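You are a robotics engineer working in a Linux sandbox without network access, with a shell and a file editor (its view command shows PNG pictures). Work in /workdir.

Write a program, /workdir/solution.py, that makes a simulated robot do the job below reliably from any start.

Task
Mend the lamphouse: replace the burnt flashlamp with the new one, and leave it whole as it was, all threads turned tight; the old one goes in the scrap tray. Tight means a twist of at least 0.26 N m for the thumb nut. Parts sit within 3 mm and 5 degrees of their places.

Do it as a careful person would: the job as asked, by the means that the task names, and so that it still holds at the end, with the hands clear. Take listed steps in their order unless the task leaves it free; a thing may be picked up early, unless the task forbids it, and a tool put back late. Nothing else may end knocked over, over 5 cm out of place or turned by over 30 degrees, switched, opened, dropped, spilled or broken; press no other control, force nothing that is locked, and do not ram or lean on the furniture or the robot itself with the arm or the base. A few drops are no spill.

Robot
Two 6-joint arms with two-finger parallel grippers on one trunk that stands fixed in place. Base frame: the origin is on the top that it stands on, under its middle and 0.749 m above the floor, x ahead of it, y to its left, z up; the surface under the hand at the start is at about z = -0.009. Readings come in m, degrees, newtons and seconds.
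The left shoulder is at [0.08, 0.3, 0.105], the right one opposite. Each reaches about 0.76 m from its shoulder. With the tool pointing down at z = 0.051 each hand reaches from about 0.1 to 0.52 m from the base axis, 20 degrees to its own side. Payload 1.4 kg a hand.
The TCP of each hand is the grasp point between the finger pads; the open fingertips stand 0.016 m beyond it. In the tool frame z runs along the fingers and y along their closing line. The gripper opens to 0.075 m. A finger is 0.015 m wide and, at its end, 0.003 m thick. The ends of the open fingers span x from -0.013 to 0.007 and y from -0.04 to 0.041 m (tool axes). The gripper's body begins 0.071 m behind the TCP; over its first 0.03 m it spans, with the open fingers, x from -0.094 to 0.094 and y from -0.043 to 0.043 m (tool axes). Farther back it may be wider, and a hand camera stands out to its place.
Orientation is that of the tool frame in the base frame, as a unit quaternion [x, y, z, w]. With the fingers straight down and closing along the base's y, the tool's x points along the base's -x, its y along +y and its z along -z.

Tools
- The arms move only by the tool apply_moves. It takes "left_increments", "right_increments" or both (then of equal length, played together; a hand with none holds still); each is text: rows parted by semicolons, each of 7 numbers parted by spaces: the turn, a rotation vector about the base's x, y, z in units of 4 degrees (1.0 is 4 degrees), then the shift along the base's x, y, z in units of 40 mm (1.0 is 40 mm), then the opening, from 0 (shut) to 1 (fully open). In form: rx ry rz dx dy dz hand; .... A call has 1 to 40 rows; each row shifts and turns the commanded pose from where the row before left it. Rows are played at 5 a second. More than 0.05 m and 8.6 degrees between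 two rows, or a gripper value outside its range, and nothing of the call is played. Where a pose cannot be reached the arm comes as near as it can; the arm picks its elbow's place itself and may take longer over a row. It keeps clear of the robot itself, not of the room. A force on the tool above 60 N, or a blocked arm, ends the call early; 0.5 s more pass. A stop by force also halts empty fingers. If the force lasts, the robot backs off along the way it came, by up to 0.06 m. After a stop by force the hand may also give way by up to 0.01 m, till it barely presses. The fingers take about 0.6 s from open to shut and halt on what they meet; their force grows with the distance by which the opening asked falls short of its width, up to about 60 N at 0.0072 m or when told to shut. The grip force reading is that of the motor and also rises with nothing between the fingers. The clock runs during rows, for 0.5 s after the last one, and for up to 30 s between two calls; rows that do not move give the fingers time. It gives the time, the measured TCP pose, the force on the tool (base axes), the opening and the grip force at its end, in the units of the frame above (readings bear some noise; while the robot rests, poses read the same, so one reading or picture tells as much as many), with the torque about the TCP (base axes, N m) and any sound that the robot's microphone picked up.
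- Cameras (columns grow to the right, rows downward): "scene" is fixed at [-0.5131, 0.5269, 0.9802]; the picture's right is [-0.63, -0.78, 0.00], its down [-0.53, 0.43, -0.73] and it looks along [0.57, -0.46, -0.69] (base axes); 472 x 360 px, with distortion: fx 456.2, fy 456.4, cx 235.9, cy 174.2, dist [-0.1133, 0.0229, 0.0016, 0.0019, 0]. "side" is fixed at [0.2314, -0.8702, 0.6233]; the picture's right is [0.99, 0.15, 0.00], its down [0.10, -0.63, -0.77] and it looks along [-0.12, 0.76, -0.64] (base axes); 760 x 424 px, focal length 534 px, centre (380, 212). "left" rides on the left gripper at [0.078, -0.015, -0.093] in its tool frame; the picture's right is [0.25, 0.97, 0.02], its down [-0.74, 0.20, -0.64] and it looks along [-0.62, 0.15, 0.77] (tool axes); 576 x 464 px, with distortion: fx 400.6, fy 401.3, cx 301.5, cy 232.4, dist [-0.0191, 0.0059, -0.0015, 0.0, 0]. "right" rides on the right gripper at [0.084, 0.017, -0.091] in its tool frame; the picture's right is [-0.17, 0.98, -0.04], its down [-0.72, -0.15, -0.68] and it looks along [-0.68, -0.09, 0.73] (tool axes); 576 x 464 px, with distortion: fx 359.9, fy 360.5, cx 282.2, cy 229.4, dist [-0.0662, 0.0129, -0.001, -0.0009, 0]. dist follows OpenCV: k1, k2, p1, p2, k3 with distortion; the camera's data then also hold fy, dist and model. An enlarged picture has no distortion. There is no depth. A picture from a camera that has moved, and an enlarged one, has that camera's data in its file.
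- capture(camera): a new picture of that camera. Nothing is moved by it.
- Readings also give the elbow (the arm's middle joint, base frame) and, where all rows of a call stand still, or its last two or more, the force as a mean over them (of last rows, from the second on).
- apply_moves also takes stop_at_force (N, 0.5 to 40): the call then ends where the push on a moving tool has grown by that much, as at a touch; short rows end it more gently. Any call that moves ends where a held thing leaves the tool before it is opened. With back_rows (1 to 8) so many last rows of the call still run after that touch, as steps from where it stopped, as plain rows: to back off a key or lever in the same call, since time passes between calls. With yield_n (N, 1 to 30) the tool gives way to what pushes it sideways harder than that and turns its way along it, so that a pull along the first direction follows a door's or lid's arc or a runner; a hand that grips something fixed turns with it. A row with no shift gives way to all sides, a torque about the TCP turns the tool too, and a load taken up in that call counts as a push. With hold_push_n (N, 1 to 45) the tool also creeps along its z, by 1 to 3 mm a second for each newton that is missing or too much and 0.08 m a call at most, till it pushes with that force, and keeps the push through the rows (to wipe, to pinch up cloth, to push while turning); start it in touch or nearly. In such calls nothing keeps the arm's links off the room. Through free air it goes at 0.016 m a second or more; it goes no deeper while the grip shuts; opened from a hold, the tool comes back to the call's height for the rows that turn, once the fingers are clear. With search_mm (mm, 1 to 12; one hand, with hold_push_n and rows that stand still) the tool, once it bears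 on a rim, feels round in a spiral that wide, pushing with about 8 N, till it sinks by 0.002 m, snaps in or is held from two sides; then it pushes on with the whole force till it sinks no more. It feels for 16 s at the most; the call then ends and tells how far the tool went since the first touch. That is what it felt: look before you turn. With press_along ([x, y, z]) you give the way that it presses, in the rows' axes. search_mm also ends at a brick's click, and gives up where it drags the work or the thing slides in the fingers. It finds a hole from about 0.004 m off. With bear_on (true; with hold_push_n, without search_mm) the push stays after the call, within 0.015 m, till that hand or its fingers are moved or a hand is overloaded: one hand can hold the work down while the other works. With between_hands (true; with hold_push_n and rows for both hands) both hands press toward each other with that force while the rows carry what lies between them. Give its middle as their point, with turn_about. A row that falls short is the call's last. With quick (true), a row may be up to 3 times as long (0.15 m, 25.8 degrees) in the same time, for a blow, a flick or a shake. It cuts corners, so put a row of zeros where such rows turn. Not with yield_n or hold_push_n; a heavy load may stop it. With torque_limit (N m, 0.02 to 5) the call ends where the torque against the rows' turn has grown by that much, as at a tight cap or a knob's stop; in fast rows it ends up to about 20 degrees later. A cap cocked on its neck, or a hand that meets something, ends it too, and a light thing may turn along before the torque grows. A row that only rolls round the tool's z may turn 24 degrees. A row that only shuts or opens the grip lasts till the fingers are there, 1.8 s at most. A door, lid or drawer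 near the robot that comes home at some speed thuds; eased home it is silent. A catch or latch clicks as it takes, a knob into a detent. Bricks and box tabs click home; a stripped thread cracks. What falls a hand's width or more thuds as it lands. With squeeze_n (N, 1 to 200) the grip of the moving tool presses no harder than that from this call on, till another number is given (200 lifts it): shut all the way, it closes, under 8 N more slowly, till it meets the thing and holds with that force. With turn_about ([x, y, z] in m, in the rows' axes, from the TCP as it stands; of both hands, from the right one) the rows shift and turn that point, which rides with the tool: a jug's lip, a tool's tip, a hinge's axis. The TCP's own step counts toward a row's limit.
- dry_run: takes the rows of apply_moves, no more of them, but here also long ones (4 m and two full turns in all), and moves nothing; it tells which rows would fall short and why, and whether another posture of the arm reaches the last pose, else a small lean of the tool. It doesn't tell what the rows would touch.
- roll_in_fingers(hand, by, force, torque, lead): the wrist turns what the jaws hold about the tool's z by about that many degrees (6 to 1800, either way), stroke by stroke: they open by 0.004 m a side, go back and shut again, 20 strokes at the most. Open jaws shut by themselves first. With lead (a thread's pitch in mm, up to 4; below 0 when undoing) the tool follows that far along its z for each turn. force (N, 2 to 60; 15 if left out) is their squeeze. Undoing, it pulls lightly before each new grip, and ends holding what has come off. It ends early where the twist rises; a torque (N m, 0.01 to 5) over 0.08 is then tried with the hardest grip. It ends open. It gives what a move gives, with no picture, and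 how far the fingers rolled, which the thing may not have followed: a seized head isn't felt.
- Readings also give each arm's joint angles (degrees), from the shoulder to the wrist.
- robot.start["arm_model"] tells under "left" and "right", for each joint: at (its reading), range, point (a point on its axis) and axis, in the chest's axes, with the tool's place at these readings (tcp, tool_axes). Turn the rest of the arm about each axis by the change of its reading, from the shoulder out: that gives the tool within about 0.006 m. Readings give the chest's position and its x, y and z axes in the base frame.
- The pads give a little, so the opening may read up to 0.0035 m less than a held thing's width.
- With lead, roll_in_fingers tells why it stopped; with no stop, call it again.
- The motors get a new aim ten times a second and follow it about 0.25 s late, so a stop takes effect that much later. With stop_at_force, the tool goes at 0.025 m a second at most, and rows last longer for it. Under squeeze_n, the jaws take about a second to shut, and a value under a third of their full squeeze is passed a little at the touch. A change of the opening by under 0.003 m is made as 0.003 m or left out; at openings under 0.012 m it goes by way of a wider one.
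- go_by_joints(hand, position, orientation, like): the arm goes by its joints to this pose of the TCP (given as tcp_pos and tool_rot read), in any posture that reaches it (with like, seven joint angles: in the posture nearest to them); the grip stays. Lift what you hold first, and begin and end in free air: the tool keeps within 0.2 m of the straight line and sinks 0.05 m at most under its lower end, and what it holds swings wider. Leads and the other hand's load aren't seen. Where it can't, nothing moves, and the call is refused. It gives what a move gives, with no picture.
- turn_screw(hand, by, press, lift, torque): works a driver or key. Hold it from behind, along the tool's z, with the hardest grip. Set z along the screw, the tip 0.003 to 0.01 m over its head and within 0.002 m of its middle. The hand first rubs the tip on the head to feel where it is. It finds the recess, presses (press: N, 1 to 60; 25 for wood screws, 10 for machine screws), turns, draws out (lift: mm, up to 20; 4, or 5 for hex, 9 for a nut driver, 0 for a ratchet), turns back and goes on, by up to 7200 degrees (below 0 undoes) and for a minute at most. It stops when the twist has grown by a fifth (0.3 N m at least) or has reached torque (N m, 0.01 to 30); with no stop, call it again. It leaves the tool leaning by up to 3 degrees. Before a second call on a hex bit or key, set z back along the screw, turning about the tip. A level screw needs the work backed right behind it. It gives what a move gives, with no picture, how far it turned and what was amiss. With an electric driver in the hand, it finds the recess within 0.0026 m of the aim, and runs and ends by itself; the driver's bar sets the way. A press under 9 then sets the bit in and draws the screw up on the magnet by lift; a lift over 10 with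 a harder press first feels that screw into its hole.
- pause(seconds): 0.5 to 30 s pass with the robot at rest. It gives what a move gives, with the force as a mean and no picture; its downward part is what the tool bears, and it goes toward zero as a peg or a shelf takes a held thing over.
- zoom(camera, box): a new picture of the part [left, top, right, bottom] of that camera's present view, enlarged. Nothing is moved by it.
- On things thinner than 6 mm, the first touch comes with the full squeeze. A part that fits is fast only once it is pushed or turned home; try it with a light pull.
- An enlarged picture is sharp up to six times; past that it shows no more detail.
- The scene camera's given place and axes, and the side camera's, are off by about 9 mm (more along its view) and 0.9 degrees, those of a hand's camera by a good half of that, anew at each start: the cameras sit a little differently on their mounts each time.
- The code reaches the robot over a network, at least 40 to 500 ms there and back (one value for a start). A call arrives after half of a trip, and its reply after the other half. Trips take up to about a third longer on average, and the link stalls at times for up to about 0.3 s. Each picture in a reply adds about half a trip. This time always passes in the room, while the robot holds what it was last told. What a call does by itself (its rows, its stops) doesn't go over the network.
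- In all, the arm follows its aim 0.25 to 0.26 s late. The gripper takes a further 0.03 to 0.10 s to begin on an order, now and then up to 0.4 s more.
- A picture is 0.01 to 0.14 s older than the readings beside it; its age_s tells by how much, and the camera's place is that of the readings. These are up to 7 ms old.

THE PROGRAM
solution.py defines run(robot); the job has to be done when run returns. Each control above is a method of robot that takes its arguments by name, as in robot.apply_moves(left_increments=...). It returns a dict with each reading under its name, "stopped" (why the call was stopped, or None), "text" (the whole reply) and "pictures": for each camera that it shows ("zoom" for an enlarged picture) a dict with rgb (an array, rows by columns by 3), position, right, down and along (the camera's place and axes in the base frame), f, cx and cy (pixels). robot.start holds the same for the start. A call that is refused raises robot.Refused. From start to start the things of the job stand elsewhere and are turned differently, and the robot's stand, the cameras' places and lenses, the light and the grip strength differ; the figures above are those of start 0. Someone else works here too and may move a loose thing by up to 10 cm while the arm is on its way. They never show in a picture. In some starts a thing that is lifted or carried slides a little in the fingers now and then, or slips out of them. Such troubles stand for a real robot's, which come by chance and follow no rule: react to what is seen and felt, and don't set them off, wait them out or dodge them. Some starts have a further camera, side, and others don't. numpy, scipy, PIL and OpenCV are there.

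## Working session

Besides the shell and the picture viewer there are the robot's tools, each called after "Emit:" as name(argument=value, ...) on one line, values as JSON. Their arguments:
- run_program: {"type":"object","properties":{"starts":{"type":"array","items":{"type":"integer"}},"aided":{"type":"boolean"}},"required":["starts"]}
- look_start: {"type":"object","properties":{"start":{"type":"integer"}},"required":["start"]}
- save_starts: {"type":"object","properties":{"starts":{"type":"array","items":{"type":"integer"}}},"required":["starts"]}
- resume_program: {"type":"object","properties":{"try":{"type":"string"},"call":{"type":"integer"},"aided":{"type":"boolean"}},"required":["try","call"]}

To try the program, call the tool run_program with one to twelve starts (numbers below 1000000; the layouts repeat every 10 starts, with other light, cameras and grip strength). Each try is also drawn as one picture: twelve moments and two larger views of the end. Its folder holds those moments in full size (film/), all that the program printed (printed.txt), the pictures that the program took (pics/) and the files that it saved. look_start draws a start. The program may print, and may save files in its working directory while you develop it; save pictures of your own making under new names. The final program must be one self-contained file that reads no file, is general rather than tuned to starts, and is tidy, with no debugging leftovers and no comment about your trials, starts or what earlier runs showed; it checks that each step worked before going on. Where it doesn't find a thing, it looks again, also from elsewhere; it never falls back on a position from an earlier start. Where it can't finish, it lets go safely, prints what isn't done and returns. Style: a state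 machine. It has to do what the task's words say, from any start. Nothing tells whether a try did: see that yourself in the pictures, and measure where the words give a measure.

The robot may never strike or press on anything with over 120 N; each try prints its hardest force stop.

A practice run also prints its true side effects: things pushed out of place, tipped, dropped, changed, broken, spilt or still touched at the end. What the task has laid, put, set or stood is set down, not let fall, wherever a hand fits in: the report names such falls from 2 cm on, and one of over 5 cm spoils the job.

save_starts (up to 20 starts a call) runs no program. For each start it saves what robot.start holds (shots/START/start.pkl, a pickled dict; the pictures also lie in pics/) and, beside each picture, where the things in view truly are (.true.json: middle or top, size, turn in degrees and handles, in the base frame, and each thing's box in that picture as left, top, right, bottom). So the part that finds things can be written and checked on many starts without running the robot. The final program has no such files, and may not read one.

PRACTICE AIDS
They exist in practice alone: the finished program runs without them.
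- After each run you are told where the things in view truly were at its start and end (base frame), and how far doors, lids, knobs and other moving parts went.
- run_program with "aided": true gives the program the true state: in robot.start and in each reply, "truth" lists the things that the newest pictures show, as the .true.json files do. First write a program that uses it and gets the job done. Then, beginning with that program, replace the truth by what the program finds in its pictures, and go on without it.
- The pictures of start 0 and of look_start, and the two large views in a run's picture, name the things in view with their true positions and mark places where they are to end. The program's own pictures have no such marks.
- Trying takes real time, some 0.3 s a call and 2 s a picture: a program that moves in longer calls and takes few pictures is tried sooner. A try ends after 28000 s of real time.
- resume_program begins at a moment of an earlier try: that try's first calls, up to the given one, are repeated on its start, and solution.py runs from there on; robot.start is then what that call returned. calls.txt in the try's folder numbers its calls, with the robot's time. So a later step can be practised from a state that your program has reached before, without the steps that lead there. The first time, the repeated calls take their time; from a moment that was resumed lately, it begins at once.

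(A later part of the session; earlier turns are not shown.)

```bash
cd /workdir; cat src/60_room.py src/70_eyes.py
```

```text
# ----------------------------------------------------------------------------- the room and ways through it

JOINT_EFFORT = np.array([0.3, 0.3, 0.3, 0.15, 0.15, 0.08])


class Room:
    """The arms and all things, with the means to move among them."""

    def __init__(self, robot):
        self.belief = belief = Belief()
        self.arms = [Arm(robot, belief, side) for side in ("left", "right")]
        self.camera = Camera(robot, belief, "scene")
        size = belief.add([0.06])
        self.stand = Thing(belief, "stand", stand_shape(), belief.add([0]))
        self.leaflet = Thing(belief, "leaflet", leaflet_shape(), belief.add([0.01, 0.03, 0.02]))
        self.tray = Thing(belief, "scrap tray", tray_shape(), belief.add([0.025, 0.018, 0.02]), (RED, 180, 102, 18))
        self.cradle = Thing(belief, "lamp cradle", cradle_shape(), size, (BLUE, 140, 50, 7))
        self.body = Thing(belief, "lamphouse", body_shape(), size, (ORANGE, 200, 46, 70))
        self.old_lamp, self.new_lamp = [
            Part(belief, which + " flashlamp", lamp_shape(), size, (PLAIN, 120, 12, 6),
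                 seat=LAMP_Z * EZ, entry=0.007, width=0.010, tips=-0.009, squeeze=12, sway=0.4)
            for which in ("burnt", "new")]
        self.hood = Part(belief, "reflector hood", hood_shape(), size, (GOLD, 146, 40, 18),
                         seat=HOOD_Z * EZ, entry=0.018, width=0.0337, tips=0.005, squeeze=35)
        self.plate = Part(belief, "clamp plate", plate_shape(), size, (ORANGE, 200, 46, 8),
                          seat=PLATE_Z * EZ, entry=STUD_TOP - PLATE_Z, width=0.0438, tips=0.0008, squeeze=45)
        self.nuts = [
            Part(belief, which + " thumb nut", nut_shape(), size, (DARK, 26, 26, 12), seat=(x, 0, NUT_Z + THREAD),
                 entry=STUD_TOP - NUT_Z - THREAD, width=0.0274, tips=0.003, squeeze=200, round_about=True)
            for which, x in (("first", -STUD_X), ("second", STUD_X))]
        self.things = [self.stand, self.leaflet, self.tray, self.cradle, self.body, self.old_lamp, self.new_lamp,
                       self.hood, self.plate, *self.nuts]
        self.working, self.bracing, self.slippery = self.arms[0], None, False
        self.stand.put(belief, pose(0.007 * EZ), spread(0, 0))
        self.postures = {arm: self.sample_postures(arm) for arm in self.arms}

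    def known(self, skip=()):
        return [thing for thing in self.things if thing.lowest().parent and thing not in skip]

    def other(self, arm):
        return self.arms[arm is self.arms[0]]

    def screens(self, skip=()):
        return self.known(skip) + [arm for arm in self.arms if arm not in skip]

    def pile(self, thing):
        """The thing with all that it lies on or under."""
        return [other for other in self.things if other.lowest() is thing.lowest()]

    def overlaps(self, thing):
        """Whether a thing is supposed to be where another one is."""
        core = apply(thing.placed(), thing.solid.frame() * (0.8, 0.6, 0)) + 0.004 * EZ
        return any(other.distance(core).min() < 0 for other in self.known(self.pile(thing)))

    def among_things(self):
        """The part of the chart that lies between the robot and the things on its table, or beside the leaflet."""
        points = [thing.rim() for thing in self.known([self.stand]) if thing.parent is self.belief]
        if self.leaflet.parent:
            points.append(apply(self.leaflet.pose(), self.leaflet.solid.frame() * (1.9, 0.8, 0)))
        sides = ConvexHull(np.vstack(points + [arm.base for arm in self.arms] + [-0.03 * EX])[:, :2]).equations
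        return (CHART[..., :2] @ sides[:, :2].T + sides[:, 2]).max(-1) < 0

    @staticmethod
    def blind_spots(arm):
        """The pixels of a hand's camera that the fingers and their load cover."""
        lens, back = arm.camera.lens, inv(arm.camera.pose())
        pixels = np.stack(np.meshgrid(*[np.arange(3.5, size, 8) for size in lens.size]), -1)
        depth, _ = first_hit([(own.solid, back @ own.placed()) for own in (arm, arm.held) if own], lens.rays(pixels))
        covered = ndimage.binary_dilation(np.isfinite(depth).reshape(pixels.shape[:2]))
        return cv2.resize(covered.astype(np.uint8), lens.size.tolist()) > 0

    def sample_postures(self, arm, count=3000):
        """Joint angles with the hand all over the table, pointing down or leaning outward."""
        way, reach, height, roll = self.belief.random.uniform((-115 * DEG, 0.13, 0.05, -112 * DEG),
                                                              (115 * DEG, 0.48, 0.21, 112 * DEG), (count, 4)).T
        places = arm.base + np.column_stack([reach * np.cos(way), reach * np.sin(way), height])
        q = arm.solve(downward(places, way + np.pi + roll), read=True)
        return arm.within_limits(q[arm.leeway(q) > -12 * DEG], 3 * DEG)

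    def clearance(self, arm, q, gap=None, load=None, skip=(), table=True):
        """For rows of joint angles, how far the hand, the forearm and a load keep from everything.

        load is points in the tool's frame; left out, it is the thing that the hand holds."""
        if load is None:
            load = apply(inv(arm.pose()), arm.held.rim()) if arm.held else np.zeros((0, 3))
        balls = np.vstack([arm.balls(gap), np.pad(load, ((0, 0), (0, 1)))])
        centres, radii = apply(arm.pose(q=q), balls[:, :3]), balls[:, 3]
        shoulder, elbow = np.split(arm.limb(q, 1, 2), 2, -2)
        bone = elbow - shoulder
        along = np.clip(((centres - shoulder) * bone).sum(-1) / (bone * bone).sum(-1), 0, 1)
        least = (norm(centres - shoulder - along[..., None] * bone) - radii - 0.036).min(-1)
        centres, radii = np.concatenate([centres, arm.forearm(q)], -2), np.pad(radii, (0, 7), constant_values=0.045)
        other = self.other(arm)
        theirs, sizes = other.bulk(other.q)
        points = centres.reshape(-1, 3)
        apart = points[:, 2] - self.belief.pose()[2, 3] if table else np.ones(len(points))
        near = ((points > theirs.min(0) - 0.15) & (points < theirs.max(0) + 0.15)).all(1) & (other not in skip)
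        apart[near] = np.minimum(apart[near], (cdist(points[near], theirs) - sizes).min(1) - 0.01)
        for thing in self.known(skip):
            if thing is not arm.held:
                apart = np.minimum(apart, thing.distance(points) - 0.004 * (thing in (self.leaflet, self.stand)))
        return np.minimum(least, (apart.reshape(centres.shape[:-1]) - radii).min(-1))

    @staticmethod
    def stretch(arm, a, b):
        """Rows of joint angles from a to b, without a."""
        T = arm.read_pose(np.linspace(a, b, 6))
        step = offset(T[:-1], T[1:])
        count = int(5 * max(norm(step[:, :3]).max() / 0.022, norm(step[:, 3:]).max() / (7 * DEG))) + 1
        return np.linspace(a, b, count + 1)[1:]

    def route(self, arm, goal, margin):
        """Rows of joint angles to a goal, by a short way that keeps well clear and carries a load low."""
        ends = np.array([arm.q, goal])
        at_ends = self.clearance(arm, ends)
        if at_ends[1] < -0.003:
            raise Trouble(f"there is no room for the {arm.name}")
        margin = min(margin, at_ends.min() - 0.002)
        postures = self.belief.random.permutation(self.postures[arm])[:900]
        lifted = np.vstack([arm.solve(raised(arm.pose(q=ends), height), ends) for height in (0.02, 0.045, 0.08)])
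        nodes = np.vstack([arm.within_limits(lifted[arm.leeway(lifted) > -15 * DEG], 2 * DEG), postures])
        nodes = np.vstack([ends, nodes[self.clearance(arm, nodes) > margin + 0.004]])
        length = cdist(nodes * JOINT_EFFORT, nodes * JOINT_EFFORT)
        height = arm.read_pose(nodes)[:, 2, 3]
        cost = length * (1 + (3 * (height + height[:, None]) if arm.held else 0)) + 0.03
        checked = np.eye(len(nodes), dtype=bool)
        for attempt in range(400):
            if attempt == 40:
                cost[(length > 0.22) & ~checked] = np.inf
            before = dijkstra(cost, indices=1, return_predecessors=True)[1]
            way = [0]
            while way[-1] > 1 or len(way) == 1:
                way.append(before[way[-1]])
            if way[-1] < 0:
                break
            legs = {(a, b): self.stretch(arm, nodes[a], nodes[b]) for a, b in zip(way, way[1:])}
            if all(checked[leg] for leg in legs):
                return np.vstack(list(legs.values()))
            for (a, b), rows in legs.items():
                if not checked[a, b]:
                    clear = self.clearance(arm, np.linspace(nodes[a], nodes[b], 2 * len(rows) + 1))
                    toll = np.inf if clear.min() < margin else 4 * ramp(clear, 0.03, 0).mean() * length[a, b]
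                    cost[a, b] = cost[b, a] = cost[a, b] + toll
                    checked[a, b] = checked[b, a] = True
        raise Trouble(f"there is no free way for the {arm.name}")

    def go(self, arm, goal):
        """Takes an arm through free air to these joint angles."""
        if arm.adrift:
            arm.reaim()
        for margin in (0.01, 0.016, 0.024):
            path = self.route(arm, goal, margin)
            if not arm.refuses(path):
                arm.follow(path)
                arm.sag += 0.15 * (np.clip(arm.aim - arm.q, -2 * DEG, 2 * DEG) - arm.sag)
                return
        raise Trouble(f"the {arm.name} would meet the robot itself")

    def rest(self, arm):
        """Folds an arm away on its own side."""
        way, reach = combinations(np.arange(0, 100, 10) * DEG, [0.19, 0.23, 0.28])
        turned = way * np.sign(arm.base[1])
        places = arm.base + np.column_stack([reach * np.cos(turned), reach * np.sin(turned), 0.165 + 0 * way])
        q = arm.within_limits(arm.solve(downward(places, turned + np.pi), read=True), 3 * DEG)
        goal = q[np.argmax(np.minimum(self.clearance(arm, q), 0.035) - 0.01 * np.abs(way - 60 * DEG) - 0.05 * reach)]
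        if np.abs(goal - arm.q).max() > 12 * DEG:
            self.go(arm, goal)

    def make_way(self, arm):
        self.working = arm
        if self.other(arm) is not self.bracing:
            self.rest(self.other(arm))


# ----------------------------------------------------------------------------- finding and watching things

OVERVIEW = np.array([42, -15, 76, 85, 90, 0]) * DEG
SPARSE = np.s_[35:-25:8, 35:-35:8]
ANYWHERE = spread((60, 60, 0.2), (0.1, 0.1, 10))


class Eyes:
    """Finds things, and keeps what is believed of them true to the pictures."""

    def __init__(self, room):
        self.room, self.belief = room, room.belief
        self.bare = np.zeros(CHART.shape[:2], bool)
        self.vantages = {arm: [] for arm in room.arms}
        self.acquainted = []

    def match(self, picture, camera, things, within=0.05):
        return self.belief.match(picture, camera, things, self.room.screens(things), within)

    def fit(self, picture, camera, thing, least=0.55):
        """Fits a thing's pile, allowing for more and more movement. Gives the accepted match, or None."""
        lowest, before, best = thing.lowest(), (self.belief.x, self.belief.P), None
        for slip, toll in ((0.1, 0), (3, 0.15), (10, 0.3)):
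            if lowest is self.room.tray:
                self.belief.loosen(lowest.size, [0.004 * slip, 0.004 * slip, 0])
            if lowest.parent is self.belief:
                lowest.doubt((slip, slip, 0), (0, 0, 0.6 * slip))
            else:
                lowest.doubt((2 * slip, 0.1, slip), (0.3, 2 * slip, 0.2))
            match = self.match(picture, camera, self.room.pile(thing))
            self.belief.x, self.belief.P = before
            if match.good(least) and (best is None or match.beats(best, toll)):
                best = match
            if match.good(0.75) and match.surprise < 4:
                break
        if best:
            best.accept()
        return best

    def look(self, arm, thing=None, around=None):
        """Looks from where the hand is at its load and at a thing. Tells whether that was seen."""
        picture, match = arm.camera.shoot(around), None
        for each in [each for each in (arm.held, thing) if each]:
            match = self.fit(picture, arm.camera, each)
        return bool(match) and match.share(thing or arm.held) > 0.45

    def glance(self, arm):
        """Looks at all that stands in view, and notes where the table is bare."""
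        view = View(self.room, arm.camera)
        for thing in (self.room.body, self.room.cradle, self.room.tray, self.room.leaflet):
            if thing.parent:
                match = self.match(view.picture, arm.camera, self.room.pile(thing))
                if match.good(0.65) and match.merit() > 4:
                    match.accept()
        self.bare |= view.bare()

    def measure_fingers(self, arm):
        """Learns from the fingers' outlines how the camera sits on the hand."""
        for gap in (0, OPEN):
            arm.grip(gap)
            match = self.match(arm.camera.shoot(), arm.camera, [arm])
            if match.good(0.5):
                match.accept()

    def overview(self):
        """Raises both hands above everything, and takes pictures from there and from the room."""
        for arm in self.room.arms:
            if self.room.leaflet.parent:
                self.room.go(arm, OVERVIEW)
            else:
                risen = np.concatenate([arm.q[:1], OVERVIEW[1:]])
                arm.follow(np.vstack([self.room.stretch(arm, arm.q, risen), self.room.stretch(arm, risen, OVERVIEW)]))
        return [View(self.room, owner.camera) for owner in (*self.room.arms, self.room)]

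    def take_vantage(self, arm, points, weights=1.0):
        """Takes a hand to a new place from where its camera sees these points well."""
        self.room.make_way(arm)
        postures = self.room.postures[arm]
        postures = postures[arm.read_pose(postures)[:, 2, 3] > 0.135]
        camera = arm.camera.pose(q=postures)
        local = apply(inv(camera), points)
        pixels = arm.camera.lens.project(local)
        seen = arm.camera.lens.shows(pixels, 25) & (local[..., 2] > 0.05)
        seen[seen] = ~self.room.blind_spots(arm)[tuple(pixels[seen].astype(int).T[::-1])]
        worth = seen * weights * (0.3 + ramp(norm(local), 0.6, 0.2))
        worth /= worth.sum(1).max() + 1e-9
        cost = 0.5 * norm((postures - arm.q) * JOINT_EFFORT)
        for earlier in self.vantages[arm][-3:]:
            cost += 0.6 * ramp(norm(offset(earlier, camera) * (1, 1, 1, 0.1, 0.1, 0.1)), 0.16, 0)
        some = np.argsort(cost - worth.sum(1))[:200]
        some = some[self.room.clearance(arm, postures[some]) > (0.02 if self.vantages[arm] else 0.03)][:30]
        if not len(some):
            raise Trouble(f"the {arm.name} has no place to look from")
        for k in some:
            screens = [(thing.solid, inv(camera[k]) @ thing.placed()) for thing in self.room.known([arm.held])]
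            worth[k] *= first_hit(screens, unit(local[k]))[0] > norm(local[k]) - 0.04
        best = some[np.argmin(cost[some] - worth[some].sum(1))]
        self.room.go(arm, postures[best])
        self.vantages[arm].append(camera[best])

    def inspect(self, arm, thing):
        """Looks at a thing from near by, and from a second place if need be."""
        for _ in range(2):
            self.take_vantage(arm, thing.rim(0.04))
            if self.look(arm, thing):
                self.glance(arm)
                return True
        return False

    def acquaint(self, arm):
        """Learns an arm's errors by looking at the lamphouse from several sides."""
        if arm not in self.acquainted:
            for _ in range(3):
                if not self.inspect(arm, self.room.body):
                    self.find(self.room.body)
            self.acquainted.append(arm)

    def spot(self, views, thing, wrong=()):
        """Puts a thing where the pictures show it best. Gives the view that does, or None."""
        before, pile, best = (self.belief.x, self.belief.P), self.room.pile(thing), None
        for score, guess, view in [(*guess, view) for view in views for guess in view.guesses(thing)]:
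            thing.put(self.belief, guess, ANYWHERE)
            if all(norm((guess - T)[:2, 3]) > 0.03 for T in wrong) and not self.room.overlaps(thing):
                match = self.match(view.picture, view.camera, pile, within=0.018)
                if match.good(0.35) and (best is None or score + match.share() > best[0]):
                    best = score + match.share(), guess, match, view
            self.belief.x, self.belief.P = before
        thing.parent = self.belief if best else None
        if best:
            _, thing.base, match, view = best
            match.accept()
            return view
        return None

    def nearest_arm(self, point):
        return min(self.room.arms, key=lambda arm: norm(point - arm.base) + (0.2 if arm.held else 0))

    def find(self, thing):
        """Seeks a thing on the table, most of all around where it was, till a close look confirms it."""
        places = apply(self.belief.pose(), CHART[SPARSE].reshape(-1, 3))
        if thing.parent is None:
            unseen = (1.1 - self.bare[SPARSE].ravel()) * np.exp(-((places[:, 0] - 0.2) / 0.12) ** 2)
            unseen *= np.min([other.distance(places) for other in self.room.known()], 0) > 0.02
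        else:
            unseen = 0.02 + np.exp(-(norm((places - thing.pose()[:3, 3])[:, :2]) / 0.12) ** 2)
            thing.heading = bearing(thing.pose()[:, 0])
        wrong = []
        for attempt in range(8):
            thing.parent = None
            if attempt == 2:
                views = self.overview()
            else:
                arm = self.nearest_arm(places[np.argmax((cdist(places, places) < 0.15) @ unseen)])
                self.take_vantage(arm, places, unseen)
                views = [View(self.room, arm.camera), View(self.room, self.room.camera, places[unseen > unseen.mean()])]
                unseen *= 1 - 0.8 * views[0].chart(0.01)[1][SPARSE].ravel()
            if self.spot(views, thing, wrong):
                if self.inspect(self.nearest_arm(thing.pose()[:3, 3]), thing):
                    return
                wrong.append(thing.base)
        thing.parent = None
        raise Trouble(f"the {thing.name} is nowhere to be seen")

    def survey(self):
        """Finds the leaflet, the lamphouse, the tray and the cradle."""
        room = self.room
        if not room.body.parent:
            for arm in room.arms:
                self.measure_fingers(arm)
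            views = self.overview()
            for thing in (room.leaflet, room.body, room.tray, room.cradle):
                thing.parent = None
                first = self.spot(views, thing)
                for view in [view for view in views if first and view is not first]:
                    match = self.match(view.picture, view.camera, room.pile(thing))
                    if match.good(0.6) and match.merit() > 4:
                        match.accept()
            for view in views:
                self.bare |= view.bare()
        for thing in (room.body, room.tray, room.cradle):
            if not (thing.parent and self.inspect(self.nearest_arm(thing.pose()[:3, 3]), thing)):
                self.find(thing)
```

```bash
cd /workdir; cat src/80_hands.py
```

```text
# ----------------------------------------------------------------------------- taking and placing parts

LAST_RESORT = 30
IN_SEAT = spread((0.7, 0.5, 0.2), (0.2, 0.2, 0.5))


class Hands:
    """Chooses grips, and takes parts from one place to another. It shuns the postures of earlier mishaps."""

    def __init__(self, room, eyes):
        self.room, self.eyes, self.belief = room, eyes, room.belief
        self.plots = {}
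        self.mishaps = []

    def use(self, arm):
        self.room.make_way(arm)
        self.eyes.acquaint(arm)

    # Choosing

    def holds(self, part, leans=None):
        """Costs and poses in the tool's frame at which a part can be held, with one end in the camera's view."""
        floor = self.belief.pose()[2, 3] + (0.003 if part.parent is self.room.tray else 0) - part.pose()[2, 3]
        ahead = 0.5 * max(part.solid.bounds()[1][0] * part.scale() - 0.048, 0)
        lean = np.array(leans or ([0, -8, 8, -16, 16, -24, 24, -32, 32] if ahead else [0])) * DEG
        tips = max(part.tips * part.scale(), floor + 0.0008) + 0.007 * np.abs(lean)
        tool = raised(pose(ahead * EX), tips) @ spin(EY, lean) @ spin(EX, np.pi) @ pose(-FINGERTIP * EZ)
        return 2 * np.abs(lean), inv(tool)

    def likenesses(self, part):
        """Costs and turns that leave a part as it lies. A lamp in pockets can be taken from aside, too."""
        pocketed = part in (self.room.old_lamp, self.room.new_lamp) and part.parent in (self.room.cradle, self.room.body)
        rolls = np.array([0, -8, 8, -16, 16] if pocketed else [0]) * DEG
        return np.repeat(3 * np.abs(rolls), len(part.turns)), np.vstack(part.turns @ spin(EX, rolls)[:, None])

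    def strain(self, arm, part, hold, poses, on):
        """How awkward it is to have a part at these poses on something; infinite where it can't be done."""
        tools = poses @ inv(hold)
        cost = np.full(len(tools), np.inf)
        reach = norm((tools[:, :3, 3] - arm.base)[:, :2])
        some = np.flatnonzero(reach < 0.62)
        if len(some):
            q = arm.solve(np.stack([tools[some], raised(tools[some], part.entry + 0.012)]))
            leeway = arm.leeway(q).min(0)
            some, q, leeway = some[leeway > 1.5 * DEG], q[:, leeway > 1.5 * DEG], leeway[leeway > 1.5 * DEG]
        if len(some):
            skip = [part, self.room.other(arm)] + ([] if on is self.belief else self.room.pile(on))
            load = apply(hold, part.solid.frame(0.03) * part.scale())
            clear = self.room.clearance(arm, q, part.opening(), load, skip, table=False).min(0)
            cost[some] = np.where(clear > -0.002, ramp(leeway, 8 * DEG, 0) + 4 * ramp(clear, 0.025, -0.002) ** 2
                                  + 6 * ramp(reach[some], 0.28, 0.6) ** 2, np.inf)
            for which, posture in self.mishaps:
                cost[some] += 1.2 * (which is arm) * ramp(norm((q[0] - posture) * JOINT_EFFORT), 0.16, 0.06)
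        return cost

    def place_pose(self, on, base):
        return self.belief.pose() @ base if on is self.belief else on.spot(base)

    def reversal(self, part, turns, on, bases):
        """For each turn and base, the cost of putting the hood or the plate back the other way round."""
        one_way = on is self.room.body and part in (self.room.hood, self.room.plate)
        return LAST_RESORT * one_way * (np.outer((part.seat @ turns)[..., 0, 0], bases[:, 0, 0]) < 0)

    def plan(self, part, on, bases, costs, least=np.inf):
        """The best arm, turn of the part, hold and one of the bases to bring a part to; None if there is none."""
        best, (tolls, turns) = None, self.likenesses(part)
        costs = costs + self.reversal(part, turns, on, bases)
        for arm in self.room.arms:
            for cost, hold in zip(*self.holds(part)):
                cost = cost + tolls + (0 if arm in self.eyes.acquainted else 0.3)
                if cost.min() < least:
                    cost = cost + self.strain(arm, part, hold, part.pose() @ turns, part.parent)
                if cost.min() < least:
                    cost = cost[:, None] + costs + self.strain(arm, part, hold, self.place_pose(on, bases), on)
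                if cost.min() < least:
                    turn, base = np.unravel_index(cost.argmin(), cost.shape)
                    least, best = cost.min(), (arm, turns[turn], hold, bases[base])
        return best

    def parking(self, part):
        """Poses on the bare table where a part has room, and their costs."""
        free = ndimage.binary_closing(self.eyes.bare, iterations=2)
        points = apply(self.belief.pose(), CHART[free] + 0.004 * EZ)
        apart = [thing.distance(points) - 0.012 * (thing is self.room.stand)
                 for thing in self.room.known([part]) if thing.parent is self.belief]
        apart += [other.solid.distance(apply(inv(self.belief.pose() @ base), points) / other.scale())
                  for other, base in self.plots.items() if other is not part and other.parent is self.room.body]
        free[free] = np.min(apart, 0) > 0.011
        space = ndimage.distance_transform_edt(free) * CELL
        high = part.solid.bounds()[1] * part.scale()
        cells = np.argwhere(space > high[1])
        if not len(cells):
            raise Trouble(f"the table has no room for the {part.name}")
        cells, yaws = self.belief.random.choice(cells, 30000), self.belief.random.uniform(0, TURN, 30000)
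        spine = np.linspace(-1, 1, 15)[:, None, None] * (high[0] - 0.7 * high[1]) * rot(np.outer(yaws, EZ))[:, :2, 0]
        spare = ndimage.map_coordinates(space, (cells + spine / CELL).T, order=1).min(1) - high[1]
        some = np.flatnonzero(spare > 0)[:400]
        if not len(some):
            raise Trouble(f"the table has no room for the {part.name}")
        bases = flat(CHART[tuple(cells[some].T)] + part.lift(), yaws[some])
        return bases, 2 * norm((bases - part.pose())[:, :2, 3]) + 0.8 * ramp(spare[some], 0.02, 0)

    def book(self, part):
        """Keeps a place on the table free for a part."""
        plan = self.plan(part, self.belief, *self.parking(part))
        if plan:
            self.plots[part] = plan[3]

    # Moving

    def approach(self, arm, target, thing):
        """Takes the hand high over a pose at a thing, and makes sure that the thing is still there."""
        T = target()
        top = max([each.rim()[:, 2].max() for each in self.room.pile(thing)]) if thing else -np.inf
        height = max(top + FINGERTIP + 0.02 - T[2, 3], 0.035)
        over = arm.upward(T, height)[-1]
        self.room.go(arm, over)
        self.check_hold(arm)
        seen = not thing or self.eyes.look(arm, thing) or self.eyes.look(arm, thing, thing.rim())
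        if not seen:
            self.refind(arm, thing)
        if norm((target() - T)[:2, 3]) > 0.015 or abs(offset(T, target())[5]) > 8 * DEG:
            raise Trouble("the aim has moved")
        if not seen:
            self.room.make_way(arm)
            self.room.go(arm, over)

    def refind(self, arm, thing):
        if not self.eyes.inspect(arm, thing):
            lowest = thing.lowest()
            self.eyes.find(thing if lowest is not thing and self.eyes.inspect(arm, lowest) else lowest)

    @staticmethod
    def holding(arm, part):
        return -0.0045 < arm.gap - part.width * part.scale() < 0.004

    def check_hold(self, arm):
        if arm.held and not self.holding(arm, arm.held):
            raise Trouble(f"the {arm.held.name} has slipped")

    def seek(self, arm):
        """Finds a part that has left the fingers: where it came from or was to go, or else on the table."""
        part, lost = arm.held, arm.held.pose()
        fallen = flat(lost[:3, 3] * (1, 1, 0) + part.lift(), bearing(lost[:, 0]))
        arm.held = None
        self.back_off(arm)
        for on, base in part.haunts[::-1] + [(self.belief, fallen)]:
            part.put(on, base, spread((4, 4, 2), (1, 2, 4)))
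            if norm((part.pose() - lost)[:2, 3]) < 0.04 and self.eyes.inspect(arm, part):
                return
        self.eyes.find(part)

    def straddle(self, arm, part, target):
        """Brings the open fingers to both sides of a part."""
        arm.asked = part.opening() + 0.012
        self.approach(arm, target, part)
        above = (part.solid.bounds()[1][2] - part.tips) * part.scale() + 0.004
        arm.asked = part.opening()
        arm.move(raised(target(), above))
        self.eyes.look(arm, part)
        arm.settle(raised(target(), above), within=2 * MM, tries=2)
        arm.steer(raised(target(), 0.004))
        self.eyes.look(arm, part)
        arm.settle(target(), within=0.6 * MM, tries=4)

    def clasp(self, arm, part):
        arm.grip(0, squeeze_n=part.squeeze)
        if not self.holding(arm, part):
            raise Trouble(f"the fingers didn't close on the {part.name}")

    def adopt(self, arm, part, turn, hold):
        """Believes from now on that a part, turned into its like, goes with the hand."""
        slid = offset(hold, inv(arm.pose()) @ part.pose() @ turn) * (1, 0, 1, 0, 1, 0)
        part.haunts, part.seat = [(part.parent, part.base)], part.seat @ spun_like(pose(), EZ, turn)
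        part.put(arm, hold @ nudge(slid), spread((1.5, 0.5, 1.5 * part.sway), (1.5, 2 * part.sway, 0.7)))
        arm.held = part

    def draw_up(self, arm, height, force=9):
        """Pulls straight up, with that force at most. Tells whether the hand rose."""
        start = arm.pose()
        for _ in range(25):
            risen, spare = arm.pose()[2, 3] - start[2, 3], force + arm.push()
            if risen > height:
                return True
            if spare < 1:
                break
            arm.steer(raised(start, risen + min(0.0015 * spare, 0.008)), free=False)
        arm.play([arm.q + arm.sag] * 2)
        return False

    def pick(self, arm, part, turn, hold):
        self.straddle(arm, part, lambda: part.pose() @ turn @ inv(hold))
        self.clasp(arm, part)
        guided = 0 if part.parent is self.belief else part.entry
        self.adopt(arm, part, turn, hold)
        free = arm.pose()[2, 3] + guided + 0.004
        for _ in range(3):
            if self.draw_up(arm, free - arm.pose()[2, 3], force=12):
                break
            self.wriggle(arm, -5)
        else:
            part.put(*part.haunts[0], spread(2, 2))
            self.release(arm, part)
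            raise Trouble(f"the {part.name} sticks")
        self.check_hold(arm)
        self.eyes.look(arm)

    @staticmethod
    def wriggle(arm, push, strength=1.0):
        """Presses down with that force, while it nudges the held part to all sides and twists it."""
        angles = np.arange(12) * TURN / 6
        leads = [arm.lead_for((strength * np.cos(angle), strength * np.sin(angle), -push),
                              (0, 0, 0.25 * strength * np.sin(1.5 * angle))) for angle in angles]
        arm.play(arm.q + arm.sag + np.array(leads + 2 * [arm.lead_for(-push * EZ)]))

    @staticmethod
    def touch_down(arm, target):
        """Lowers the hand toward a pose till it bears on something. Tells how far above the pose that is."""
        gliding = max(arm.push(), 1.0)
        for _ in range(25):
            above = arm.pose()[2, 3] - target[2, 3]
            if arm.push() > gliding + 3 or above < -0.008:
                break
            arm.steer(raised(target, above - 0.003), free=False)
        return arm.pose()[2, 3] - target[2, 3]

    def lay(self, arm, target):
        """Sets the held part down on something flat."""
        arm.move(raised(target(), 0.016))
        self.eyes.look(arm)
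        arm.steer(raised(target(), 0.008))
        if self.touch_down(arm, target()) > 0.006:
            raise Trouble(f"the {arm.held.name} came down on something")

    def insert(self, arm, target):
        """Lowers the held part into its guides. Where it is caught, it tries again a little aside."""
        part, body = arm.held, self.room.body
        entry = part.entry * part.scale()
        arm.move(raised(target(), entry + 0.012))
        self.eyes.look(arm, body)
        for attempt in range(14):
            aside = pose(0.5 * MM * np.sqrt(max(attempt - 1, 0)) * rot(2.4 * attempt * EZ)[0])
            arm.steer(raised(aside @ target(), entry + 0.006))
            self.eyes.look(arm, body)
            self.eyes.look(arm, body, self.near_end(arm))
            for height in (0.004, 0.003, 0.002):
                arm.settle(raised(aside @ target(), entry + height), within=0.4 * MM, tries=2)
            above = self.touch_down(arm, aside @ target())
            for _ in range(3):
                if above > 0.002:
                    self.wriggle(arm, 2)
                    before, above = above, self.touch_down(arm, raised(arm.pose(), target()[2, 3] - arm.pose()[2, 3]))
                    if above > before - 0.002:
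                        break
            self.check_hold(arm)
            part.doubt((1, 0.1, 1.5 * part.sway), (1, 3 * part.sway, 0.3))
            self.eyes.look(arm, body)
            rim = part.rim()
            if (rim - apply(target() @ inv(arm.pose()), rim))[:, 2].max() < 0.0035:
                return
            arm.move(raised(target(), entry + 0.012), pace=0.005)
        raise Trouble(f"the {part.name} doesn't go into its place")

    @staticmethod
    def near_end(arm):
        """Points around the end of the held part that the camera sees best."""
        rim = arm.held.rim(0.005)
        ahead = apply(inv(arm.pose()), rim)[:, 0]
        rim = rim[ahead > min(ahead.max(), 0.06) - 0.03]
        return np.vstack([rim + 0.012 * way for way in (EX, -EX, EY, -EY, -2 * EZ)])

    def release(self, arm, part):
        """Takes the strain off, opens the fingers and draws them up."""
        arm.play([arm.q + arm.sag + arm.lead_for(-EZ)] * 2)
        width, T = arm.gap, arm.pose()
        arm.play([arm.q + arm.sag] * 3, [width + 0.004, part.opening(), part.opening()])
        arm.held = None
        arm.follow(arm.upward(T, 0.035))

    def back_off(self, arm):
        """Takes a hand up from wherever a step has left it; an empty one opens first."""
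        if not arm.held:
            arm.play([arm.q + arm.sag] * 2, min(arm.gap + 0.015, OPEN))
        if arm.pose()[2, 3] < 0.12:
            arm.follow(arm.upward(arm.pose(), min(0.135 - arm.pose()[2, 3], 0.05)))

    def place(self, arm, on, base):
        part = arm.held
        part.haunts.append((on, base))

        def target():
            return self.place_pose(on, base) @ inv(arm.hold())

        self.approach(arm, target, None if on is self.belief else on)
        if on is self.room.body:
            self.insert(arm, target)
            part.put(on, base, spread(1.5, (1, 1.5, 1.5)))
        else:
            self.lay(arm, target)
            part.put(on, base, spread((4, 4, 0.3 if on is self.belief else 3), (0.2, 0.2, 4)))
        self.release(arm, part)
        if not (self.eyes.look(arm, part) or self.eyes.inspect(arm, part)):
            self.refind(arm, part)
            raise Trouble(f"the {part.name} isn't where it was put")

    def deliver(self, arm, on, bases, costs):
        """Puts what a hand holds at one of these places. Tells whether it reaches any."""
        costs = costs + self.reversal(arm.held, pose(), on, bases)
        costs = costs + self.strain(arm, arm.held, arm.hold(), self.place_pose(on, bases), on)
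        if costs.min() < LAST_RESORT:
            self.place(arm, on, bases[costs.argmin()])
        return costs.min() < LAST_RESORT

    def set_aside(self, arm):
        if not self.deliver(arm, self.belief, *self.parking(arm.held)):
            raise Trouble(f"the {arm.name} reaches no place for the {arm.held.name}")

    def bring(self, part, on, bases, costs=0):
        """Takes a part to one of these places, by way of the table if no hand reaches both ends."""
        if part.parent in self.room.arms:
            if self.deliver(part.parent, on, bases, costs):
                return
            self.set_aside(part.parent)
        plan = self.plan(part, on, bases, costs, LAST_RESORT)
        if plan is None and on is not self.belief:
            stops, _ = self.parking(part)
            middle = (part.pose() + self.place_pose(on, bases[0]))[:2, 3] / 2
            self.bring(part, self.belief, stops, 12 * norm(stops[:, :2, 3] - middle))
            plan = self.plan(part, on, bases, costs)
        if plan is None:
            raise Trouble(f"no hand can bring the {part.name} there")
        arm, turn, hold, base = plan
        self.use(arm)
        self.pick(arm, part, turn, hold)
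        self.place(arm, on, base)
```

```bash
cd /workdir; cat src/85_spanner.py; cat dev/hooks.py; cat dev/build.py
```

```text
# ----------------------------------------------------------------------------- turning a nut

# Twists in N m. TIGHT lies well over the 0.26 that are asked for, as the joints' friction blurs the readings.
SNUG = 0.18
TIGHT = 0.42
ANGLES = np.arange(0, 360, 5) * DEG


def best_stroke(costs, enough):
    """The worth, beginning and end of a long and easy stroke, given the cost of each of the ANGLES."""
    strokes = [(0, 0, 0)]
    for most in (1.0, 1.5, 2.2, 3.0, 4.5, 6.5, 9.0):
        for run, in ndimage.find_objects(ndimage.label(np.tile(costs, 2) < most)[0]):
            low, high = run.start * ANGLES[1], (run.stop - 1) * ANGLES[1]
            strokes.append((min(high - low, enough) / (2 + most), low, high))
    return max(strokes, key=lambda stroke: (round(stroke[0], 6), stroke[2] - stroke[1]))


class Spanner:
    """A hand at a nut that sits on its stud. It turns the nut in strokes; angles grow as it is undone.

    A lamphouse that would turn along is held by a helper, or else pressed down with ballast newtons."""

    def __init__(self, hands, nut, lean=0):
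        self.hands, self.room, self.nut = hands, hands.room, nut
        self.hold = hands.holds(nut, [lean])[1][0]
        self.costs = {arm: hands.strain(arm, nut, self.hold, nut.pose() @ spin(EZ, ANGLES), self.room.body)
                      for arm in self.room.arms}
        self.arm = self.low = self.high = self.angle = self.helper = None
        self.idle, self.ballast = [np.array([0.04, 0.11])], 0

    def alone(self):
        """Gives the work to the hand with the best stroke."""
        strokes = [(*best_stroke(self.costs[arm], 210 * DEG), arm) for arm in self.room.arms]
        _, self.low, self.high, self.arm = max(strokes, key=lambda stroke: stroke[0])
        if self.high - self.low < 24 * DEG:
            raise Trouble(f"no hand can turn the {self.nut.name}")
        return self

    def braced(self, other_nut):
        """Has one hand keep the lamphouse from turning, by the other nut, if there is a stroke beside it."""
        gap, tools, strokes = self.nut.opening() + 0.012, self.tool(ANGLES), []
        helpers = {Spanner(self.hands, other_nut, lean): 0.03 * abs(lean) for lean in (0, -20, 20)}
        for arm, mate in (self.room.arms, self.room.arms[::-1]):
            mine, radii = arm.bulk(arm.solve(np.stack([tools, raised(tools, 0.04)])), gap)
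            for helper, toll in helpers.items():
                for k in np.flatnonzero(np.isfinite(helper.costs[mate]))[::2]:
                    theirs, sizes = mate.bulk(mate.solve(helper.tool(ANGLES[k])), gap)
                    apart = (cdist(mine.reshape(-1, 3), theirs) - sizes).min(1).reshape(mine.shape[:3]) - radii
                    costs = self.costs[arm] + helper.costs[mate][k] + toll + 9 * ramp(apart.min((0, 2)), 0.06, 0.01) ** 2
                    strokes.append((*best_stroke(costs, 60 * DEG), arm, helper, ANGLES[k]))
        _, self.low, self.high, self.arm, helper, angle = max(strokes, key=lambda stroke: stroke[0], default=[0] * 6)
        if self.high - self.low < 24 * DEG:
            self.ballast = 15
            return self.alone()
        helper.arm = self.room.other(self.arm)
        self.hands.eyes.acquaint(self.arm)
        helper.reach(angle)
        self.helper, self.room.bracing = helper, helper.arm
        return self

    def tool(self, angle):
        return self.nut.pose() @ spin(EZ, angle) @ inv(self.hold)

    def aims(self, end, step):
        angles = np.linspace(self.angle, end, int(abs(end - self.angle) / step) + 2)
        self.angle = end
        return self.arm.trace(self.tool(angles)) + self.arm.sag

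    def height(self):
        """How far the nut stands above the clamp plate."""
        return (inv(self.room.body.pose()) @ self.nut.pose())[2, 3] / self.nut.scale() - NUT_Z

    def count(self, angle):
        """Believes that the nut has followed its thread for this angle."""
        self.nut.base = raised(self.nut.base, np.clip(PITCH * angle / TURN, -self.height(), THREAD - self.height()))
        self.nut.doubt((0, 0, 0.3 * abs(angle) / TURN), 0)

    def reach(self, angle):
        self.hands.use(self.arm)
        self.hands.straddle(self.arm, self.nut, lambda: self.tool(angle))
        self.angle = angle
        self.hands.clasp(self.arm, self.nut)

    def regrip(self, angle):
        """Opens the fingers, turns back to an angle and shuts them again."""
        arm = self.arm
        arm.play([arm.q + arm.sag], self.nut.opening())
        if arm.adrift:
            arm.reaim()
        arm.play(self.aims(angle, 22 * DEG), quick=True)
        if not self.hands.eyes.look(arm, self.nut) and not self.hands.eyes.look(arm, self.nut):
            raise Trouble(f"the {self.nut.name} isn't seen on its stud")
        arm.settle(self.tool(angle), within=1.2 * MM, tries=2)
        self.hands.clasp(arm, self.nut)

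    def wind_up(self, sense):
        """Sees to a grip from which the hand can turn that way, and tells how far it can."""
        start, end = (self.low, self.high)[::sense]
        if self.angle is None:
            self.reach(start)
        elif sense * (end - self.angle) < 4 * DEG or self.arm.adrift or not self.hands.holding(self.arm, self.nut):
            self.regrip(start)
        return abs(end - self.angle)

    def turn(self, by, push=0.0, **options):
        """Turns the nut while pressing it down with that force. Tells whether the turn was stopped."""
        start, aims = self.angle, self.aims(self.angle + by, 21 * DEG)
        aims = aims + self.arm.lead_for(-push * EZ, q=aims)
        stopped = self.arm.play(np.vstack([aims[1:], aims[-1]]), quick=True, **options)
        if stopped:
            middle = (self.low + self.high) / 2
            self.angle = middle + rotvec(self.arm.pose() @ inv(self.tool(middle)))[2]
        self.count(self.angle - start)
        return stopped

    def check_stand(self, before):
        """Looks whether the lamphouse has stood the twist."""
        self.hands.eyes.look(self.arm, self.room.body)
        if abs(offset(before, self.room.body.pose())[5]) > (8 if self.helper else 2) * DEG:
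            self.room.slippery = True
            raise Trouble(f"the lamphouse turns along with the {self.nut.name}")

    def loosen(self):
        self.wind_up(1)
        before = self.room.body.pose()
        for step in (8 * DEG, 12 * DEG, 20 * DEG):
            self.turn(min(self.wind_up(1), step), self.ballast)
            self.check_stand(before)

    def undo(self):
        """Turns the nut off its thread, and ends holding it above the stud."""
        arm, nut = self.arm, self.nut
        for _ in range(int(14 * TURN / (self.high - self.low))):
            self.turn(self.wind_up(1))
            if self.height() > THREAD - 0.0004 and self.hands.holding(arm, nut):
                on_stud = arm.pose()
                if self.hands.draw_up(arm, 0.004, force=8):
                    nut.base = raised(nut.base, (arm.pose() - on_stud)[2, 3])
                    self.hands.adopt(arm, nut, spin(EZ, self.angle), self.hold)
                    nut.haunts = [(self.room.body, nut.seat)]
                    self.hands.draw_up(arm, nut.entry + 0.002)
                    self.hands.check_hold(arm)
                    return
        raise Trouble(f"the {nut.name} doesn't come off")

    def torques(self):
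        """The twist against tightening, as it is read and as the wrist's lag tells it."""
        return np.array([self.arm.twist, (Arm.STIFFNESS * (self.arm.q - self.arm.aim) * self.arm.axes[:, 2])[5]])

    def twist(self):
        """The twist beyond that of a nut that runs freely."""
        return np.mean(self.torques() - np.median(self.idle, 0))

    def run_down(self, height):
        """Runs the nut down its thread till it stands that high above the clamp plate, or meets resistance."""
        for _ in range(int(11 * TURN / (self.high - self.low))):
            stroke = self.wind_up(-1)
            by = np.clip((self.height() - height) / PITCH * TURN, 2 * DEG, stroke)
            if self.turn(-by, push=2, torque_limit=0.2) or self.height() < height + 0.0001:
                return

    def draw_to(self, wanted):
        """Turns the nut on in small steps till the twist is as wanted, or nearly so where things slip.

        Tells how far that was."""
        twists, turned, before = [SNUG], 0, None
        while len(twists) < 100 and (np.array(twists) > 0.28).sum() < 30:
            bearing_down = max(twists[-2:]) > 0.1
            step = min(self.wind_up(-1), (5 if bearing_down else 12) * DEG)
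            before = before if bearing_down and before is not None else self.room.body.pose()
            self.turn(-step, self.ballast * bearing_down)
            twists, turned = twists + [self.twist()], turned + step
            if twists[-1] > 0.14:
                self.check_stand(before)
            elif not bearing_down:
                self.idle.append(self.torques())
            enough = min(wanted, 0.36) if self.ballast or (np.array(twists) > 0.28).sum() > 12 else wanted
            if len(twists) > 2 and twists[-1] > enough and twists[-2] > enough - 0.1:
                return turned
        raise Trouble(f"the {self.nut.name} doesn't get tight")

    def let_go(self):
        """Takes the hands off, and tells how high the nut is seen to stand."""
        eyes = self.hands.eyes
        self.hands.release(self.arm, self.nut)
        self.nut.doubt((0, 0, 0.5), 0)
        seen = eyes.look(self.arm, self.nut)
        if self.helper:
            self.room.rest(self.arm)
            self.room.bracing = None
            self.helper.let_go()
        if not (seen or eyes.inspect(self.arm, self.nut)):
            raise Trouble(f"the {self.nut.name} isn't seen on its stud")
        return self.height()


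# ---- dev hooks
import pickle as _pk, time as _tm, os as _os, zlib as _zl, base64 as _b64, traceback as _tb, functools as _ft
np.set_printoptions(precision=1,suppress=True,linewidth=200)
LOG=[]; DBG=open(_os.environ.get('DBG','dbg.txt'),'w'); NCALL=[0]; T0=_tm.time(); SIM=[0]; DEPTH=[0]; JOB=[None]; BLOB=None; STOP=None; OVERLAY=[None]
def dbg(*a):
    print(f'[{NCALL[0]} {SIM[0]:.0f}s]'+' '*DEPTH[0],*a,file=DBG,flush=True)
def _slim(r):
    r=dict(r); r.pop('text',None)
    if r.get('pictures'): r['pictures']={c:{k:v for k,v in d.items() if k!='rgb'} for c,d in r['pictures'].items()}
    return r
class Rec:
    def __init__(s,robot):
        s.r=robot; s.start=robot.start; s.Refused=robot.Refused; s.last=dict(robot.start); LOG.append(('start',{},_slim(robot.start)))
    def __getattr__(s,name):
        if name.startswith('__'): raise AttributeError(name)
        def f(**kw):
            try: r=getattr(s.r,name)(**kw)
            except s.Refused as e:
                NCALL[0]+=1; dbg('REFUSED',name,e); LOG.append((name,kw,{'refused':str(e)})); raise
            NCALL[0]+=1; LOG.append((name,kw,_slim(r))); s.last.update(r); SIM[0]=r.get('time_s',SIM[0])
            odd={k:v for k,v in r.items() if not k.startswith(('left_','right_','chest','truth','text','pictures','time_s','taken')) and v and 'joints allow' not in k}
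            if odd and not (name=='dry_run' and not any('short' in k for k in odd)): dbg('!',name,str(odd)[:230])
            return r
        return f
def dump(): _pk.dump(LOG,open('log.pkl','wb')); dbg('real s',int(_tm.time()-T0),'cpu',int(_tm.process_time()))
def truth(robot,name): return [t for t in robot.last.get('truth',[]) if t['name']==name]
def _name(a):
    if isinstance(a,Arm): return a.side[0].upper()
    if isinstance(a,Thing): return a.name.replace(' ','_')
    if isinstance(a,Belief): return 'table'
    if isinstance(a,(bool,np.bool_)): return str(a)
    if isinstance(a,(float,int,np.floating)): return '%.4g'%a
    return ''
def _trace(cls,*names,after=None):
    for n in names:
        raw=cls.__dict__[n]; fn=raw.__func__ if isinstance(raw,staticmethod) else raw
        def w(*a,_fn=fn,_n=n,**k):
            if not after: dbg(_n,*[x for x in map(_name,a) if x])
            DEPTH[0]+=1
            try: r=_fn(*a,**k)
            except Trouble as e:
                if not getattr(e,'told',0): dbg('TROUBLE',e); e.told=1
                raise
            finally: DEPTH[0]-=1
            if after: dbg(_n,*[x for x in map(_name,a) if x],'->',_name(r),after(r,*a,**k))
            return r
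        setattr(cls,n,staticmethod(w) if isinstance(raw,staticmethod) else w)
_mm=lambda d:np.round(d/spread(1,1),1)
_match=Belief.match
def _m(self,picture,camera,things,screens,within):
    m=_match(self,picture,camera,things,screens,within)
    tag=' '.join(f'{t.name.split()[-1][-5:]}={m.share(t):.2f}/{m.count(t)[1].sum():.0f}' for t in things if m.count(t)[1].sum()>0)
    d=np.zeros(6) if m.x is None else offset(inv(things[0].pose())@camera.pose()@pose((0,0,.13)),inv(things[0].pose(m.x))@camera.pose(m.x)@pose((0,0,.13)))/spread(1,1)
    dbg(f'~fit {camera.name} {m.share():.2f} z={m.surprise:.1f} d={np.linalg.norm(d[:3]):.1f}mm/{np.linalg.norm(d[3:]):.1f} |',tag)
    if OVERLAY[0]: OVERLAY[0](picture,m,tag)
    elif m.x is not None and not _os.environ.get('DBG'):
        d=picture.__dict__.setdefault('fits',{}); key=things[0].name
        if key not in d or m.merit()>d[key][0]+3:
            d[key]=(m.merit(),[(o.pixels,o.support()) for o in m.lines if o.count],tag); im=np.clip(picture.rgb,0,255).astype(np.uint8)
            for _,ls,_ in d.values():
                for px,su in ls:
                    for p,v in zip(px,su): cv2.circle(im,tuple(int(round(x*8)) for x in p),6,(0,255,0) if v>0.2 else (255,0,255),-1,cv2.LINE_AA,3)
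            cv2.putText(im,f'{NCALL[0]} '+' '.join(v[2] for v in d.values()),(3,12),0,0.38,(255,255,0),1)
            cv2.imwrite(f'o{NCALL[0]:04d}{camera.name[0]}.jpg',im[:,:,::-1],[cv2.IMWRITE_JPEG_QUALITY,85])
    return m
Belief.match=_m
_trace(Eyes,'overview','inspect','acquaint','find','survey','take_vantage')
_trace(Eyes,'spot',after=lambda r,s,v,t,*a:(t.pose()[:3,3]/MM,round(bearing(t.pose()[:,0])/DEG)) if r else '')
_trace(Room,'go','rest')
_trace(Hands,'approach','refind','straddle','pick','lay','insert','release','back_off','place','bring','set_aside')
_trace(Hands,'clasp',after=lambda r,s,a,p:'gap %.1f of %.1f'%(a.gap/MM,p.width*p.scale()/MM))
_trace(Hands,'adopt',after=lambda r,s,a,p,t,h:f'hold {_mm(offset(spin(EX,np.pi),a.hold()))} q {a.q/DEG}')
_trace(Hands,'draw_up',after=lambda r,s,a,*x,**k:'push %.1f'%a.push())
_trace(Hands,'touch_down',after=lambda r,a,t:f'push {a.push():.1f} off {_mm(offset(t,a.pose()))}')
_trace(Hands,'wriggle',after=lambda r,a,*x,**k:f'z {a.pose()[2,3]/MM:.1f}')
_trace(Arm,'settle',after=lambda r,a,t,**k:_mm(offset(t,a.pose())))
_trace(Spanner,'undo','run_down','draw_to','regrip','loosen')
_trace(Spanner,'let_go',after=lambda r,s:'')
_trace(Hands,'seek')
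_trace(Spanner,'alone','braced',after=lambda r,s,*a:f'{s.arm.side} {s.low/DEG:.0f}..{s.high/DEG:.0f}')
_trace(Spanner,'turn',after=lambda r,s,*a,**k:f'{r} angle {s.angle/DEG:.0f} h {s.height()/MM:.2f} tw {s.twist():.2f} ({s.torques()[0]:.2f} {s.torques()[1]:.2f}) gap {s.arm.gap/MM:.1f} off {_mm(offset(s.tool(s.angle),s.arm.pose()))[:5]} F {np.array(s.arm.robot.last[s.arm.side+"_force"]).round().astype(int)}')
class _P(_pk.Pickler):
    def persistent_id(s,o):
        if isinstance(o,Rec): return 'robot'
        if isinstance(o,np.ndarray) and o.ndim==3 and o.dtype==np.float32 and o.size>1e5: return 'nothing'
        if isinstance(o,type) and globals().get(o.__name__) is o and o.__module__==Belief.__module__: return o.__name__
def save_state(obj,name):
    with open(name,'wb') as f: _P(f).dump(obj)
def load_state(robot,raw):
    import io
    class U(_pk.Unpickler):
        def persistent_load(s,k): return robot if k=='robot' else None if k=='nothing' else globals()[k]
    return U(io.BytesIO(raw)).load()
TRUE={'lamphouse':'lamphouse body','first thumb nut':'thumb nut','second thumb nut':'thumb nut'}
def compare(job):
    out=[]
    for t in job.room.known([job.room.stand]):
        c=apply(t.placed(),np.mean(t.solid.bounds(),0)); ts=truth(job.robot,TRUE.get(t.name,t.name))
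        if ts:
            b=min(ts,key=lambda u:norm(u['centre']-c)); out.append('%s %s'%(t.name.split()[-1][-5:],np.round((c-b['centre'])/MM).astype(int))+(' tilt%d'%b['tilt'] if b['tilt'] and 'flash' not in t.name else ''))
    if out: dbg('ERR',' '.join(out))
class _Stop(BaseException): pass
_step=Job.step
def _s(self):
    if STOP is not None and self.state>=STOP: raise _Stop
    DEPTH[0]=0; compare(self); dbg('=====',self.state,self.STATES[self.state][0],'failures',self.failures,'scale %.3f'%self.room.body.scale())
    if not _os.environ.get('DBG'): save_state(self,f'state{NCALL[0]}.pkl')
    return _step(self)
Job.step=_s
def run(robot):
    robot=Rec(robot)
    try:
        JOB[0]=load_state(robot,_zl.decompress(_b64.b64decode(BLOB))) if BLOB else Job(robot)
        JOB[0].run()
    except _Stop: pass
    except Exception: dbg(_tb.format_exc()); print(_tb.format_exc()[-150:])
    finally:
        print('sim',SIM[0],'calls',NCALL[0],'real',int(_tm.time()-T0),'cpu',int(_tm.process_time()))
        if not _os.environ.get('DBG'): dump()
import sys,glob,zlib,base64,re,os,shutil
s=''.join(open(f).read() for f in sorted(glob.glob('/workdir/src/*.py')))
for f in sys.argv[1:]:
    if f.endswith('.pkl'): s+='\nBLOB=%r\nNCALL[0]=%s\n'%(base64.b64encode(zlib.compress(open(f,'rb').read())),re.search(r'state(\d+)',f).group(1))
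    elif '=' in f: s+='\n'+f+'\n'
    else: s+='\n'+open(f).read()
open('/workdir/solution.py','w').write(s.rstrip()+'\n'); compile(s,'solution.py','exec')
n=max(int(d[:3]) for d in os.listdir('/workdir/runs'))+1
os.makedirs('/workdir/builds',exist_ok=True); shutil.copy('/workdir/solution.py',f'/workdir/builds/{n:03d}.py'); print('built for run',n)
```

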